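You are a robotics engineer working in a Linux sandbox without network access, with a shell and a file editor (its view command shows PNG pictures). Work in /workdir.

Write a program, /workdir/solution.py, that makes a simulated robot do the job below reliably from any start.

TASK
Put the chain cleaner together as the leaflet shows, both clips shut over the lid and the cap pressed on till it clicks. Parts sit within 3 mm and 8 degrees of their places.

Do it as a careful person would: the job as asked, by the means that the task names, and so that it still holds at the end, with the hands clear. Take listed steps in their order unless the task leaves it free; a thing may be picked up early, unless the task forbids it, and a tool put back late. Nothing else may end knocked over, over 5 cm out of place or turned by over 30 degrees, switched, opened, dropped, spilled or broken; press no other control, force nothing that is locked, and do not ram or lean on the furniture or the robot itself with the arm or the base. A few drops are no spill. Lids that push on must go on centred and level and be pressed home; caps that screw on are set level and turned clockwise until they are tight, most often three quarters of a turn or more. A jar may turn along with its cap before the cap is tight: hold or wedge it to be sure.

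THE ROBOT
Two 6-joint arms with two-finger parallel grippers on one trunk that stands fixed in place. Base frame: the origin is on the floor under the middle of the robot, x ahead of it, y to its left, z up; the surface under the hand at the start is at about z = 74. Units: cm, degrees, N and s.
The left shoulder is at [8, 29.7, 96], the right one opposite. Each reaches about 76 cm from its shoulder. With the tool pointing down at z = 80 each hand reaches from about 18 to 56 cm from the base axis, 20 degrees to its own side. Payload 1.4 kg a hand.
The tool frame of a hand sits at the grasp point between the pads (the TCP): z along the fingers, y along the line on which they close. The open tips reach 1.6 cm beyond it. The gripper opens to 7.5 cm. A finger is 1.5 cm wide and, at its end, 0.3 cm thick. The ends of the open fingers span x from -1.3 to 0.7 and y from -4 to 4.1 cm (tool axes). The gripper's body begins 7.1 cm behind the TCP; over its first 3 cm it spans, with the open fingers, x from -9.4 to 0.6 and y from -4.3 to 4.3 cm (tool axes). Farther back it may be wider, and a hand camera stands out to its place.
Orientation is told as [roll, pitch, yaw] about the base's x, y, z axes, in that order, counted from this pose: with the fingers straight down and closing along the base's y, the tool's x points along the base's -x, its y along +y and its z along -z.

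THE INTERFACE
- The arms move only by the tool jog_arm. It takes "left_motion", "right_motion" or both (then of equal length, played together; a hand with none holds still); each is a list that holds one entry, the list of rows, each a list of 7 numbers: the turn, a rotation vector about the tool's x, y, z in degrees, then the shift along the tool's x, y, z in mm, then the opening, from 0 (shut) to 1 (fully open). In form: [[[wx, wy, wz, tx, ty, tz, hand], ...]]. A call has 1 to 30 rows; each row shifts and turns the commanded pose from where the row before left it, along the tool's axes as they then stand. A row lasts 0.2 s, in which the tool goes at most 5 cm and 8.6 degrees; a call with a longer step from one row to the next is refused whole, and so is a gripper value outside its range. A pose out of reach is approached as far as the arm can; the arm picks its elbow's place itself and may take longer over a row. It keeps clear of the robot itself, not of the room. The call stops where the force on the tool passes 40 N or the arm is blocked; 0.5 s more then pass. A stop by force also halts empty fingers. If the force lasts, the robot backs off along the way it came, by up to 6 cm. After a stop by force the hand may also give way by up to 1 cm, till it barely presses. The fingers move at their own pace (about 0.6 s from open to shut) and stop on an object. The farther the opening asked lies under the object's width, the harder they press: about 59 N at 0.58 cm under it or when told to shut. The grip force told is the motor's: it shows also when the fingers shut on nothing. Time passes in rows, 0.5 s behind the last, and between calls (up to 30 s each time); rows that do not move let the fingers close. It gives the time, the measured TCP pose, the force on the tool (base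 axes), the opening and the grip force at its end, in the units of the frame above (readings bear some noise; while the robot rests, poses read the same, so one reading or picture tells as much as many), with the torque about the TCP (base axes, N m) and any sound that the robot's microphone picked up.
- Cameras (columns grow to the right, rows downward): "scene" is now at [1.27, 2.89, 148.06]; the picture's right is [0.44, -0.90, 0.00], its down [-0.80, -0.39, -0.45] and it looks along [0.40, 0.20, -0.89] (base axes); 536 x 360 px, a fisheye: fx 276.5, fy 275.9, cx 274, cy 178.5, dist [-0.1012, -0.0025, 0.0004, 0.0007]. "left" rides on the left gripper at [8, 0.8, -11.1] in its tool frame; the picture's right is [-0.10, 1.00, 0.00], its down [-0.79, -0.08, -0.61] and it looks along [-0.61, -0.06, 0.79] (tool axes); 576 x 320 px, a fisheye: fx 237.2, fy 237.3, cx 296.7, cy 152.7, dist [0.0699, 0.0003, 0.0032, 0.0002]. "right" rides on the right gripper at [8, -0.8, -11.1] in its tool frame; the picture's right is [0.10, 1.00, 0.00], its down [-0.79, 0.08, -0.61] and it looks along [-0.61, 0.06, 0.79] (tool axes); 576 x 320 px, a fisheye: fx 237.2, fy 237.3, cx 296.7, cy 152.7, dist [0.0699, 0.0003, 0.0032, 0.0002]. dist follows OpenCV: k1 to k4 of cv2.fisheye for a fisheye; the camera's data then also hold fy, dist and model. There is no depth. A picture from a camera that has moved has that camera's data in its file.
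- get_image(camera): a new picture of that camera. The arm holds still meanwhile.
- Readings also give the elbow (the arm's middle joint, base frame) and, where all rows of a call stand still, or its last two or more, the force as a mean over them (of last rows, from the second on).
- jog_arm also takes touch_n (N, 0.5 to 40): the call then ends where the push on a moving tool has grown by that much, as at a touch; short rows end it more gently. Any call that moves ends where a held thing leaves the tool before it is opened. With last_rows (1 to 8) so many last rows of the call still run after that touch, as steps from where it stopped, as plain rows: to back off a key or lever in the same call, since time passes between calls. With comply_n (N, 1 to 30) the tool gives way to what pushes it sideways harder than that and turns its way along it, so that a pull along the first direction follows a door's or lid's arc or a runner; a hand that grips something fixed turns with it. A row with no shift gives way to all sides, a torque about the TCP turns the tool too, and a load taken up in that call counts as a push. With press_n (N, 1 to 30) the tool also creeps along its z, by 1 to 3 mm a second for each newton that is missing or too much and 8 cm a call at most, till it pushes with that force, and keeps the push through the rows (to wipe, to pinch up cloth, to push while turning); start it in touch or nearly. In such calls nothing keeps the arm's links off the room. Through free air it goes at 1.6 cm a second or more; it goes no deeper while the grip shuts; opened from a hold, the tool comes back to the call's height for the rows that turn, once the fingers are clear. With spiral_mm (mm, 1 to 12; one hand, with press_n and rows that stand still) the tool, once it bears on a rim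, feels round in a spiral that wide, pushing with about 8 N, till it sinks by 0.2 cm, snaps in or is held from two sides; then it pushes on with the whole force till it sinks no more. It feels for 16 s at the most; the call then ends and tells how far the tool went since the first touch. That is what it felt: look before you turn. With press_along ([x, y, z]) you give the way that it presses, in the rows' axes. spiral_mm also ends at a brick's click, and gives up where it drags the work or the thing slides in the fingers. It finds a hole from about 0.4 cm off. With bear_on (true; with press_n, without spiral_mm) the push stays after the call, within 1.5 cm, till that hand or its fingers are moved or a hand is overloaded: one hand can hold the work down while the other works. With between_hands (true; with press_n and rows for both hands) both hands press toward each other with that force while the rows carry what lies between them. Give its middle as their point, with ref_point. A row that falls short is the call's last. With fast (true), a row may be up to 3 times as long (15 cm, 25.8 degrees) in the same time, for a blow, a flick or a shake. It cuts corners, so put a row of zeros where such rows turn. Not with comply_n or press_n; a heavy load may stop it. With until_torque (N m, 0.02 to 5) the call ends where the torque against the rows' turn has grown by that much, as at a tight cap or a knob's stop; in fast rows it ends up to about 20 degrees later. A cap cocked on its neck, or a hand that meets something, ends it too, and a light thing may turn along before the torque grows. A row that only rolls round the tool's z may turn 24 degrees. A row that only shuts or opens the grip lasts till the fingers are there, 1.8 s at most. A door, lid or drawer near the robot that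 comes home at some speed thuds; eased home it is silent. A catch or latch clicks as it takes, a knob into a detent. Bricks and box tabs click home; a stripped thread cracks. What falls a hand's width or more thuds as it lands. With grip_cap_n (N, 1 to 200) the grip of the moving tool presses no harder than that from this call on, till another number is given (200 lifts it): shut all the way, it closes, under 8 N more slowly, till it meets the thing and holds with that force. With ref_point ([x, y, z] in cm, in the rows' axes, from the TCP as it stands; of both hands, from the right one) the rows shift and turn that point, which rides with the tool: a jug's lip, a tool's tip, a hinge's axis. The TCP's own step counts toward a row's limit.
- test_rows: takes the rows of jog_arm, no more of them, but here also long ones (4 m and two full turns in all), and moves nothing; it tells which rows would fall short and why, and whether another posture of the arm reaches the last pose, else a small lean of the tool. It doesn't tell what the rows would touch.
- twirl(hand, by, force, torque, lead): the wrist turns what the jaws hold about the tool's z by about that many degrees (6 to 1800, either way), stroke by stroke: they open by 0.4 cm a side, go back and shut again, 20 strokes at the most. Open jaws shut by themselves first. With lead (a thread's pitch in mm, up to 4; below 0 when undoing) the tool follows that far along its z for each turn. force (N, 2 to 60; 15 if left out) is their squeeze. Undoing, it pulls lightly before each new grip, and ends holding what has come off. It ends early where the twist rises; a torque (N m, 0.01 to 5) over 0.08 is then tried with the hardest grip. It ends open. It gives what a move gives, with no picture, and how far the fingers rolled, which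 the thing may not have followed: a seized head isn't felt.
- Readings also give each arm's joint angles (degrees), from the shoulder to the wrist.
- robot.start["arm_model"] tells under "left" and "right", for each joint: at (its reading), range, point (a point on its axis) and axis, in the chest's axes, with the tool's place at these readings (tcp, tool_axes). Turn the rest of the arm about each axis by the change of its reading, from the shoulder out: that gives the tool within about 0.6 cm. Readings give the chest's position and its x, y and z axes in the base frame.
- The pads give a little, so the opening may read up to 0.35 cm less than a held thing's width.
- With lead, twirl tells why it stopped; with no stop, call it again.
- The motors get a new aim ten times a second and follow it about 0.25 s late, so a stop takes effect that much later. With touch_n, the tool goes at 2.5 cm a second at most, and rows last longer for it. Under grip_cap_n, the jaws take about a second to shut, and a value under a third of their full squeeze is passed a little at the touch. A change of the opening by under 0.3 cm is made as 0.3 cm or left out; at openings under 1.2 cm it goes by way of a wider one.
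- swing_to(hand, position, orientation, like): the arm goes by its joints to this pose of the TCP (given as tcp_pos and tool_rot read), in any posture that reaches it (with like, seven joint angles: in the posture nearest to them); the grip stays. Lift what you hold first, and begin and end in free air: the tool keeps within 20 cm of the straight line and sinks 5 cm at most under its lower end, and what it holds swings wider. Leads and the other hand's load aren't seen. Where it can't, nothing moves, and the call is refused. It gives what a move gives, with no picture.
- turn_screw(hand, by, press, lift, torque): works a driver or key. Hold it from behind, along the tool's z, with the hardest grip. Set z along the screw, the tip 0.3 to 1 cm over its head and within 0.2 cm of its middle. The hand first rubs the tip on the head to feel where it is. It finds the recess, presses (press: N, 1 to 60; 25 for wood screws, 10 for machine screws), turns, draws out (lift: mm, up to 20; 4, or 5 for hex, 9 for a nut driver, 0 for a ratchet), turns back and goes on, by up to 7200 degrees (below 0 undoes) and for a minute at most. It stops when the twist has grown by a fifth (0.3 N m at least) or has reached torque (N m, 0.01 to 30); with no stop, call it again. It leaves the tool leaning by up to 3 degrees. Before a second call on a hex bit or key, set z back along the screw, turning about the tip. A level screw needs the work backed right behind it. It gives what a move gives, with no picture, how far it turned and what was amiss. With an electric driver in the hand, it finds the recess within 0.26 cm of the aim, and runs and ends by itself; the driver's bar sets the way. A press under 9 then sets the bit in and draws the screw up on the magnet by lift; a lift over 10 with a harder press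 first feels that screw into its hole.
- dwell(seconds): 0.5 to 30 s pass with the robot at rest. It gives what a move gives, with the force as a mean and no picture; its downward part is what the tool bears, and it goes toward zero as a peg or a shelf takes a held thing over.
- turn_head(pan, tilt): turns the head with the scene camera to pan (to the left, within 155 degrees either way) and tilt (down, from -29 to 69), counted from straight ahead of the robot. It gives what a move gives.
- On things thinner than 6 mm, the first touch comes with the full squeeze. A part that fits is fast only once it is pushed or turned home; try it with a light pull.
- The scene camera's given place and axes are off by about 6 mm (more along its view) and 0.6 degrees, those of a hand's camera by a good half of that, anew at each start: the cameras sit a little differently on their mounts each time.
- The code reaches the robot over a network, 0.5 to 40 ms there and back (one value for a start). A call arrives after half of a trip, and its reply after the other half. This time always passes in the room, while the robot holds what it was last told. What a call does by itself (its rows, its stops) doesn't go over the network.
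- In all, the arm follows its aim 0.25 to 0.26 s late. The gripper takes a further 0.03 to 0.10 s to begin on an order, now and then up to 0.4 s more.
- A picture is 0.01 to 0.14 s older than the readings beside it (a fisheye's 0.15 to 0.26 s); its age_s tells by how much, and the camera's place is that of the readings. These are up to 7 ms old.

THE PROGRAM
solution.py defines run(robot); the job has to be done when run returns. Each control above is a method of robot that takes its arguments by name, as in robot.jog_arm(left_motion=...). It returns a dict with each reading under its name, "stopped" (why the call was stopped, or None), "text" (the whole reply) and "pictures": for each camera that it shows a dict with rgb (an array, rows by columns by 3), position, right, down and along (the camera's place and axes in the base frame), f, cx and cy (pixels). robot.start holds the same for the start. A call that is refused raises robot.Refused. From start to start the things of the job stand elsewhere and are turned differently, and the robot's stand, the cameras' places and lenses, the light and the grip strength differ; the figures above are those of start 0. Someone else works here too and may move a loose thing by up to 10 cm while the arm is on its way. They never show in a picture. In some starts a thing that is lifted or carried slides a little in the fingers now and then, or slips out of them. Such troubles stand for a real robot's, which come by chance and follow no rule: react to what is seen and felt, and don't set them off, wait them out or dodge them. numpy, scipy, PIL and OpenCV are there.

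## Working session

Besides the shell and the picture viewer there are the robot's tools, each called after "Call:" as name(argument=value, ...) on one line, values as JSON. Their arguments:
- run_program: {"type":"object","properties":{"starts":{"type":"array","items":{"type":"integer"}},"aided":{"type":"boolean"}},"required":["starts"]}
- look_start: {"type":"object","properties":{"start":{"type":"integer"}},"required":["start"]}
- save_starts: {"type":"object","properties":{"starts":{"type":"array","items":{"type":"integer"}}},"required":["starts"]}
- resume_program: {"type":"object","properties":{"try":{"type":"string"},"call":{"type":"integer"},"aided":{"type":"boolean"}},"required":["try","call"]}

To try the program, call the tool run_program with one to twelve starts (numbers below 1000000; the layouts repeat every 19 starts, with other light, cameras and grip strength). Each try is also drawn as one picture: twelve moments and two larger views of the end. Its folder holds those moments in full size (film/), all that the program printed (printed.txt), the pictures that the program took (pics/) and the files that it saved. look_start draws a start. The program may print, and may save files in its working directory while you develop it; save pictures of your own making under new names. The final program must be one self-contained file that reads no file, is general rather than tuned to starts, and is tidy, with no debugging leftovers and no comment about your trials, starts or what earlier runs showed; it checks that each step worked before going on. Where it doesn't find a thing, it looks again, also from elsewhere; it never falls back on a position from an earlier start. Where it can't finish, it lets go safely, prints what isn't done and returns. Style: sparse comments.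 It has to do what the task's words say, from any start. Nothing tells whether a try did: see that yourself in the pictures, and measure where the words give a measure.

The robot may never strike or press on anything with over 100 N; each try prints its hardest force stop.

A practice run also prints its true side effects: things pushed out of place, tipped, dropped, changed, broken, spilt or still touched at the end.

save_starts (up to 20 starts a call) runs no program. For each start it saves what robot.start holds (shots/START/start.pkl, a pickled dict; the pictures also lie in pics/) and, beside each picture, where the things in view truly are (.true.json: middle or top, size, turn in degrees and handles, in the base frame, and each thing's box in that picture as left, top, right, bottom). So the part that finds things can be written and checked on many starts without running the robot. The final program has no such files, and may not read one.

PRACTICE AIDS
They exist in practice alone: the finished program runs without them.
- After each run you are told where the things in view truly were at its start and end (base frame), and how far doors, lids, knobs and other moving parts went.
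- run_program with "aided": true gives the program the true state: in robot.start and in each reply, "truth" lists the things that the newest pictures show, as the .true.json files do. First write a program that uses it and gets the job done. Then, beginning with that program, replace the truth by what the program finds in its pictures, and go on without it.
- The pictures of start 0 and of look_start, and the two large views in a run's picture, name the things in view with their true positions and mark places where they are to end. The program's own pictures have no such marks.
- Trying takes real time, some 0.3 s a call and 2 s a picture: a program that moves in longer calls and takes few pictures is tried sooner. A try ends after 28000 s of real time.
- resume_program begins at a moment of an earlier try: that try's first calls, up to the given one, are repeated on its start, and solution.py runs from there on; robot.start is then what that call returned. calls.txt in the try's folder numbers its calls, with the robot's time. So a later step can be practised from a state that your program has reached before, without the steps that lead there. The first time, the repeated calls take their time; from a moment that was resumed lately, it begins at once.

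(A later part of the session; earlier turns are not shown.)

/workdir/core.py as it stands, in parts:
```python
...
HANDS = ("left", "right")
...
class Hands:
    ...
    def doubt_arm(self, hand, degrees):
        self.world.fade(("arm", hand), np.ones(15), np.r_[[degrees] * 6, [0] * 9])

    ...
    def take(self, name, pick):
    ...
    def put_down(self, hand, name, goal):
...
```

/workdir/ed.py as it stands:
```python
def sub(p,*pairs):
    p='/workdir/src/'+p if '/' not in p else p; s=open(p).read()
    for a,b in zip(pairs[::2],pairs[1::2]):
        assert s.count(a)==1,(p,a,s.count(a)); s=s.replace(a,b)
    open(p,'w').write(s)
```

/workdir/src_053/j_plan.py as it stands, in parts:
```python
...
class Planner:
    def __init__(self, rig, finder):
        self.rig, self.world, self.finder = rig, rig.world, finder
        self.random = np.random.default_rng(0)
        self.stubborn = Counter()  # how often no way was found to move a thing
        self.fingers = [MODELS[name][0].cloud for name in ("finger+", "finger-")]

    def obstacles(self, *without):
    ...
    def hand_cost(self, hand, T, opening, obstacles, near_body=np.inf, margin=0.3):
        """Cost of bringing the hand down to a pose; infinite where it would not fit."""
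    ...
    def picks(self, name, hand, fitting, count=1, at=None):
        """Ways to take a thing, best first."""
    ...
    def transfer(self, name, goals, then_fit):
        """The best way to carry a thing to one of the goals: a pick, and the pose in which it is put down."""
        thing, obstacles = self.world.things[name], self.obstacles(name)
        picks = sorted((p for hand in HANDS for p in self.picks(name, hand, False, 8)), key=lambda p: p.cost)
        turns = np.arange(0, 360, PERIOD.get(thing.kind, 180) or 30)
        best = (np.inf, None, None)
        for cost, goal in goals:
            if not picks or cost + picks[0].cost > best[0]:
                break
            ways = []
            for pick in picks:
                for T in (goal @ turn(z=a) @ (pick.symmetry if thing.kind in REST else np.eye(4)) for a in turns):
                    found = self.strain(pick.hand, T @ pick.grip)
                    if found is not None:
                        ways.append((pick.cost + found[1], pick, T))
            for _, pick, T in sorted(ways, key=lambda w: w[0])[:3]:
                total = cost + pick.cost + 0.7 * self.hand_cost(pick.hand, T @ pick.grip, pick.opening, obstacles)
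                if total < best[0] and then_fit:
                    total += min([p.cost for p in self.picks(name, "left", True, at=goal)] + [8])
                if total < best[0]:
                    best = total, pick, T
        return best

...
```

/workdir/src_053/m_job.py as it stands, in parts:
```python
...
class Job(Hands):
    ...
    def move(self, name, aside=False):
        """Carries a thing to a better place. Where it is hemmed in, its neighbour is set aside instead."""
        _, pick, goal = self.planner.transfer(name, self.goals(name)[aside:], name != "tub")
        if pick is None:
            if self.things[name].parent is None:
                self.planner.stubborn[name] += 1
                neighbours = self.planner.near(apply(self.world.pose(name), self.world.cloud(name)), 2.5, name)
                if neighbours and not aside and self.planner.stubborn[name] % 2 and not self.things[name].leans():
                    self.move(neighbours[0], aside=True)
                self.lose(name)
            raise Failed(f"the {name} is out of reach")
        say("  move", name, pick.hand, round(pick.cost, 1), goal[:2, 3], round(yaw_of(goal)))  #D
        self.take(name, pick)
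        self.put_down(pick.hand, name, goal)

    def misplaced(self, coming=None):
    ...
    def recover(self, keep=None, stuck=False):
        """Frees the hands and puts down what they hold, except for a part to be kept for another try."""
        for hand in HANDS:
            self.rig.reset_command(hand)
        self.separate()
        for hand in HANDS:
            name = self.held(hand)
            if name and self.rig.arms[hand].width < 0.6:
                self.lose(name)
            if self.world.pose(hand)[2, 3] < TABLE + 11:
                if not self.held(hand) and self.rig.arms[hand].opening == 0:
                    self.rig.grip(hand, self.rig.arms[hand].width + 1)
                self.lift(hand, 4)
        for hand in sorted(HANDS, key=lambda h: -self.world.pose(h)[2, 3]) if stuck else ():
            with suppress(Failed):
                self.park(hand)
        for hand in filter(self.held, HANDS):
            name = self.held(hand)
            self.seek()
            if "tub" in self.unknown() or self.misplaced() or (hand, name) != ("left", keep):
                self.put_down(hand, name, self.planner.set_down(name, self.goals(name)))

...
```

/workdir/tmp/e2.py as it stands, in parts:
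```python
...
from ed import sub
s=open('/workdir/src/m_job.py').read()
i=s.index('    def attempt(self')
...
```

```bash
cd /workdir && for d in runs/0[45]*_start*; do s=${d##*start}; if [ $((s%19)) = 1 ]; then echo $d; grep "move \|FAILED\|ALL DONE" $d/log.txt | head -12 | cut -c1-100; fi; done
```

```text
runs/040_start58
  move tub left 0.1 [35.6 19.2] -20
  move sponge left 9.6 [36.5  1. ] -150
  FAILED the left arm stopped: stopped in row 5 (left hand): the held thing left the tool; the comma
  move sponge left 9.7 [39.   3.5] -150
  FAILED something lies under the sponge
  FAILED the brush 1 is not where it was
  FAILED the brush 1 was not found
  FAILED the brush 1 was not found
  FAILED the brush 1 was not found
  FAILED the brush 1 was not found
  FAILED the brush 1 was not found
  FAILED the brush 1 was not found
runs/041_start58
  move tub left 0.1 [35.6 19.2] -20
  move sponge left 9.1 [39.   3.5] -150
  FAILED something lies under the sponge
  move handle left 3.4 [29.  1.] 60
  move lid left 0.5 [31.5 -1.5] -60
  move cap right 0.1 [29.  1.] 30
ALL DONE
runs/042_start77
  move tub left 0.1 [35.6 19.2] -20
  move sponge left 8.7 [39.  1.] 180
  move handle left 3.2 [29.  1.] 60
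  move lid left 0.5 [36.5  1. ] 0
  FAILED the lid is not in the fingers
  move lid left 0.5 [36.5  1. ] 0
  move cap right 0.1 [29.  1.] 30
ALL DONE
runs/045_start96
  move tub left 0.1 [35.6 19.2] -20
  move sponge left 10.4 [34. -4.] 150
  FAILED the left arm stopped: stopped in row 8 (left hand): the held thing left the tool; the comma
  move sponge left 9.1 [34. -4.] 150
  FAILED the sponge is not where it was
  move sponge left 6.3 [39.   3.5] -90
  FAILED the left hand cannot reach there
  move sponge left 8.4 [39.   3.5] -90
  move handle left 3.3 [29.  1.] 60
  move lid left 0.5 [36.5  1. ] 0
  FAILED the left arm stopped: stopped in row 9 (left hand): the held thing left the tool; the comma
  move cap right 0.1 [29.  1.] 30
runs/047_start58
runs/049_start115
  move tub left 0.1 [35.6 19.2] -20
  FAILED the tub has moved
  move tub left 0.1 [35.6 19.2] -20
  move sponge left 9.0 [34. -4.] 150
  move handle left 3.4 [29.  1.] 60
  move lid left 0.5 [36.5  1. ] 0
  FAILED the left arm stopped: stopped in row 8 (left hand): the held thing left the tool; the comma
runs/052_start115
  move tub left 0.1 [35.6 19.2] -20
  move sponge left 9.4 [39.  1.] 180
  move handle left 3.3 [29.  1.] 60
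  move lid left 0.5 [36.5  1. ] 0
  move cap right 0.1 [29.  1.] 30
ALL DONE
runs/053_start134
  move tub left 0.1 [35.6 19.2] -20
  move paddle left 0.1 [34.   3.5] -30
  move sponge left 9.9 [41.5  1. ] 180
  FAILED the left hand cannot reach there
  move sponge left 10.5 [41.5  1. ] 180
  move handle right 2.1 [39.   3.5] 90
  FAILED the handle is not where it was
  move handle right 2.7 [34.  1.] 120
  FAILED the handle is not where it was
  move handle right 2.7 [34.  1.] 120
  FAILED the handle is not where it was
  move handle right 2.7 [34.  1.] 120
```

```bash
cd /workdir && export OMP_NUM_THREADS=1 OPENBLAS_NUM_THREADS=1 && cat > e1.py <<'E'
from ed import sub
sub('src/j_plan.py',
'''        self.stubborn = Counter()  # how often no way was found to move a thing
''','''        self.stubborn = Counter()  # how often no way was found to move a thing
        self.tried = Counter()  # how often each hand has set out to move it
''',
'''                total = cost + pick.cost + 0.7 * self.hand_cost(pick.hand, T @ pick.grip, pick.opening, obstacles)
''','''                total = cost + pick.cost + 0.7 * self.hand_cost(pick.hand, T @ pick.grip, pick.opening, obstacles)
''',
'''        picks = sorted((p for hand in HANDS for p in self.picks(name, hand, False, 8)), key=lambda p: p.cost)
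''','''        picks = [pick for hand in HANDS for pick in self.picks(name, hand, False, 8)]
        for pick in picks:
            pick.cost += self.tried[name, pick.hand] * self.random.uniform(0.3, 0.7)
        picks.sort(key=lambda p: p.cost)
''')
sub('src/m_job.py',
'''        self.take(name, pick)
        self.put_down(pick.hand, name, goal)
''','''        self.planner.tried[name, pick.hand] += 1
        self.take(name, pick)
        self.put_down(pick.hand, name, goal)
''',
'''if stuck else ():
            with suppress(Failed):
''','''if stuck else ():
            self.doubt_arm(hand, 0.7)
            with suppress(Failed):
''')
E
python3 e1.py; ./build.sh; cat src/h_rig.py; cat exp.py src/z_run.py
```

```text
# ---------------------------------------------------------------- moving and looking

PARK = np.array([-45, -5, 100, 85, 90, 0.0])
OPEN = 7.5
# How far each joint trails its command, moving down (row 0) and up (row 1) in angle.
LAG = np.array([[-0.45, -1.8, -1.15, -1.1, -1.0, -0.8], [0.45, 1.4, 0.8, 1.05, 1.0, 0.8]])
STIFFNESS = np.array([80, 80, 80, 10, 10, 10.0])  # N m / rad


class Stopped(Failed):
    """A move ended early."""


class Arm:
    def __init__(self, start, hand):
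        self.kin = Kinematics(start, hand)
        self.q = self.kin.read(start, hand)
        self.aim, self.width, self.opening = self.q.copy(), start[hand + "_gripper_width"], OPEN
        self.lag, self.adrift = LAG.copy(), False

    def within_range(self, q):
        return np.clip(q, self.kin.low + 0.7, self.kin.high - 0.7)

    def lag_at(self, q):
        """The shoulder's friction grows with the weight that it bears."""
        return self.lag * (1, 0.31 + 0.081 * abs(self.kin.gravity(q)[1]), 1, 1, 1, 1)


def between(A, B, step=1.0, angle=4.0):
    r, d = rotvec(A[:3, :3].T @ B[:3, :3]), B[:3, 3] - A[:3, 3]
    n = int(max(np.linalg.norm(d) / step, np.degrees(np.linalg.norm(r)) / angle)) + 1
    return [pose(A[:3, :3] @ rot(r * t), A[:3, 3] + d * t) for t in np.arange(1, n + 1) / n]


def rows_through(poses, opening):
    steps = [inv(a) @ b for a, b in zip(poses, poses[1:])]
    return [[*map(float, np.r_[np.degrees(rotvec(s[:3, :3])), 10 * s[:3, 3]]), opening / OPEN] for s in steps]


class Rig:
    def __init__(self, robot):
        self.robot = robot
        self.arms = {hand: Arm(robot.start, hand) for hand in HANDS}
        self.world = World(self.arms)
        self.reply, self.still, self.heard = robot.start, True, ""
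        for camera, data in robot.start["pictures"].items():
            self.world.picture(camera, data)

    def note(self, reply):
        self.reply = reply
        self.heard += " ".join(line for line in reply["text"].split("\n") if line.startswith("heard"))
        for hand, arm in self.arms.items():
            q = arm.kin.read(reply, hand)
            self.world.arm_moved(hand, np.maximum(np.abs(q - arm.q) - 0.06, 0), 0)
            arm.q, arm.width = q, reply[hand + "_gripper_width"]

    def reset_command(self, hand):
        """After a stop the arm's command is unknown. A swing to where it stands makes it known again."""
        arm, q = self.arms[hand], self.arms[hand].q
        position, orientation, like = (list(self.reply[hand + key]) for key in ("_tcp_pos", "_tool_rot", "_joint angles"))
        try:
            self.note(self.robot.swing_to(hand=hand, position=position, orientation=orientation, like=like))
            arm.aim, arm.adrift = q, False
        except self.robot.Refused:
            arm.adrift = True

    def send(self, hand, aims, opening=None, pause=0, **options):
        """Plays joint commands as rows of tool steps."""
        arm = self.arms[hand]
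        if arm.adrift:
            self.reset_command(hand)
        arm.opening = arm.opening if opening is None else float(np.clip(opening, 0, OPEN))
        aims = arm.within_range([arm.aim] + list(aims))
        poses = [arm.kin.forward(arm.aim)]
        for aim in aims[1:]:
            poses += between(poses[-1], arm.kin.forward(aim), 4.5, 8)
        rows = rows_through(poses + poses[-1:] * pause, arm.opening)
        self.world.arm_moved(hand, 0, np.abs(np.diff(aims, axis=0)).sum(0))
        before, arm.aim, self.still = arm.aim, aims[-1], pause >= 2
        for i in range(0, len(rows), 30):
            try:
                self.note(self.robot.jog_arm(**{hand + "_motion": [rows[i:i + 30]]}, **options))
            except self.robot.Refused as reason:
                arm.aim, arm.adrift = (before, arm.adrift) if i == 0 else (arm.q.copy(), True)
                raise Stopped(f"a move of the {hand} arm was refused: {reason}")
            if self.reply["stopped"] or "out of reach" in self.reply["text"]:
                arm.aim, arm.adrift, self.still = arm.q.copy(), True, False
                raise Stopped(f"the {hand} arm stopped: {self.reply['stopped'] or 'out of reach'}")

    def joints(self, hand):
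        """True joint angles as far as they are known."""
        arm = self.arms[hand]
        return arm.q + self.world.joint_error(hand, arm.q, arm.aim - arm.q)

    def solve(self, hand, T, margin=0.0):
        """True joint angles for a true pose, or None where the readings could not get there."""
        kin = self.arms[hand].kin
        q = kin.inverse(inv(self.world.base(hand)[0]) @ T, -12)
        if q is None:
            return None
        read = q - self.world.joint_error(hand, q, np.zeros(6))
        free = (read > kin.low + 1.5 + margin) & (read < kin.high - 1.5 - margin)
        return q if free.all() and 23 + 2 * margin < read[2] < 168 - margin and read[0] < 80 - margin else None

    def hindrance(self, hand, path, opening):
        """Asks what would stop the arm along a path: nothing, the other arm or something else."""
        arm = self.arms[hand]
        path = [path[i] for i in np.unique(np.linspace(0, len(path) - 1, 29).round().astype(int))]
        aims = arm.within_range([arm.aim] + [q - self.world.joint_error(hand, q, np.zeros(6)) + (0.5, 0, 1.5, 0, 0, 0) for q in path])
        try:
            reply = self.robot.test_rows(**{hand + "_motion": [rows_through([arm.kin.forward(q) for q in aims], opening)]})
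        except self.robot.Refused:
            return "refused"
        return None if "fall short" not in reply["text"] else "arm" if "the other arm" in reply["text"] else "body"

    def follow(self, hand, path, opening=None, free=True, least=0.1, **options):
        """Leads the true joints along a path. Each command runs ahead by the joint's friction, and
        comes back at the end, so that the joint does not creep on."""
        arm = self.arms[hand]
        at, aim, aims = self.joints(hand), arm.aim.copy(), []
        way, moved = np.zeros(6, int), np.zeros(6, bool)

        def command(q, lag):
            return q - self.world.joint_error(hand, q, lag) + lag

        for q in path:
            go = np.abs(q - at) > least
            way, at, moved = np.where(go, q > at, way), np.where(go, q, at), moved | go
            aim = np.where(go, command(at, arm.lag_at(at)[way, np.arange(6)]), aim)
            aims.append(aim)
        self.send(hand, aims + [aim] * 3 + [np.where(moved, command(at, arm.lag_at(at).mean(0)), aim)], opening, 1, **options)
        self.still = True
        if free:
            arm.lag[way, np.arange(6)] += 0.25 * moved * np.clip(at - self.joints(hand), -0.6, 0.6)
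            arm.lag = np.clip(arm.lag, LAG - 0.9, LAG + 0.9)

    def bear_down(self, hand, force, local):
        """Pushes straight down with a point on the tool, by commanding the joints past where they are."""
        arm = self.arms[hand]
        point = apply(arm.kin.forward(arm.q), np.array(local))
        give = np.degrees(arm.kin.jacobian(arm.q, point)[2] * -force * 1.8 / np.pi / STIFFNESS)
        aim = arm.q + give + arm.lag.mean(0) + np.clip(give, -1, 1) * (arm.lag[1] - arm.lag[0]) / 2
        self.send(hand, np.linspace(arm.aim, aim, 5)[1:], pause=4)

    def straight(self, hand, poses, step):
        """Joint angles along straight lines through the poses."""
        poses, goals = poses[:1], poses[1:]
        for goal in goals:
            poses += between(poses[-1], goal, step, 4 * step)
        path = [self.solve(hand, T, -1) for T in poses[1:]]
        if path[-1] is None:
            raise Failed(f"the {hand} hand cannot reach there")
        return [q for q in path if q is not None]

    def line(self, hand, goals, step=0.8, **options):
        self.follow(hand, self.straight(hand, [self.world.pose(hand)] + goals, step), **options)

    def tool_at(self, hand, q):
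        return self.world.base(hand)[0] @ self.arms[hand].kin.forward(q)

    def joint_path(self, hand, goals, ease=0.5):
        """Joint angles, a row apart, from goal to goal."""
        kin, path = self.arms[hand].kin, [self.joints(hand)]
        for goal in goals:
            start = path[-1]
            n = int(1.3 * max(len(between(kin.forward(start), kin.forward(goal), 3.0, 7)), np.abs(goal - start).max() / 7)) + 1
            t = np.arange(1, n + 1) / n
            path += list(start + np.outer(t - ease * np.sin(2 * np.pi * t) / (2 * np.pi), goal - start))
        return path[1:]

    def grip(self, hand, opening, force=None):
        options = {} if force is None else {"grip_cap_n": force}
        self.send(hand, [], opening, pause=4 if force is None else 8, **options)

    def turn_head(self, pan, tilt):
        self.note(self.robot.turn_head(pan=pan, tilt=tilt))
        self.still = False

    def look(self, camera):
        if not self.still:
            self.note(self.robot.dwell(seconds=0.5))
            self.still = True
        return self.world.picture(camera, self.robot.get_image(camera=camera)["pictures"][camera])
def verdict(job):
    job.rig.turn_head(28, 60); job.rig.look('scene'); tr = true_things(job.rig.robot.truth)
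    if 'tub' not in tr: return say('VERDICT no truth')
    u = tr['tub']; R = turn(z=-u[1])[:3, :3]; bad = []
    for n in SEATS:
        place = SEATS[n].place if n != 'cap' else SEATS['lid'].place @ SEATS['cap'].place
        want = apply(place, np.array(_MID.get(KINDS[n], (0, 0, 0.))))
        c = [(10 * (R @ (t[0] - u[0]) + _MID["tub"] - want), t[2]) for k, t in tr.items() if KINDS[k] == KINDS[n]]
        bad.append(f'{n} {min(c, key=lambda e: np.linalg.norm(e[0]))}' if c else n + ' unseen')
    say('VERDICT', u, *bad)
def run(robot):
    job=begin(robot); t0=_time.process_time(); w0=_time.time()
    try:
        left_over, reason = job.assemble()
        job.attempt(job.withdraw, tries=3)
        say('ALL DONE' if not left_over else f'NOT DONE {left_over} {reason}')
        verdict(job)
    except Exception: say(_tb.format_exc())
    say('cpu',round(_time.process_time()-t0),'wall',round(_time.time()-w0),'calls',job.rig.robot.n)
    save()


def run(robot):
    job = Job(robot)
    left_over, reason = job.assemble()
    try:
        job.attempt(job.withdraw, tries=3)
    except Failed as problem:
        print(f"The hands could not be cleared: {problem}.")
    if left_over:
        print(f"Not done: {', '.join(left_over)} ({reason}).")
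```

```bash
cd /workdir && grep -l Traceback runs/0[345]*/log.txt
```

```text
runs/032_start16/log.txt
runs/032_start5/log.txt
runs/033_start5/log.txt
runs/035_start1/log.txt
runs/035_start7/log.txt
runs/037_start26/log.txt
runs/037_start35/log.txt
runs/039_start45/log.txt
runs/045_start92/log.txt
runs/048_start0/log.txt
runs/048_start12/log.txt
runs/048_start13/log.txt
runs/048_start2/log.txt
runs/048_start3/log.txt
runs/048_start6/log.txt
runs/049_start115/log.txt
runs/049_start118/log.txt
runs/049_start120/log.txt
runs/050_start0/log.txt
runs/050_start12/log.txt
runs/050_start2/log.txt
runs/050_start6/log.txt
runs/051_start0/log.txt
runs/051_start12/log.txt
runs/051_start2/log.txt
runs/051_start4/log.txt
runs/052_start124/log.txt
```

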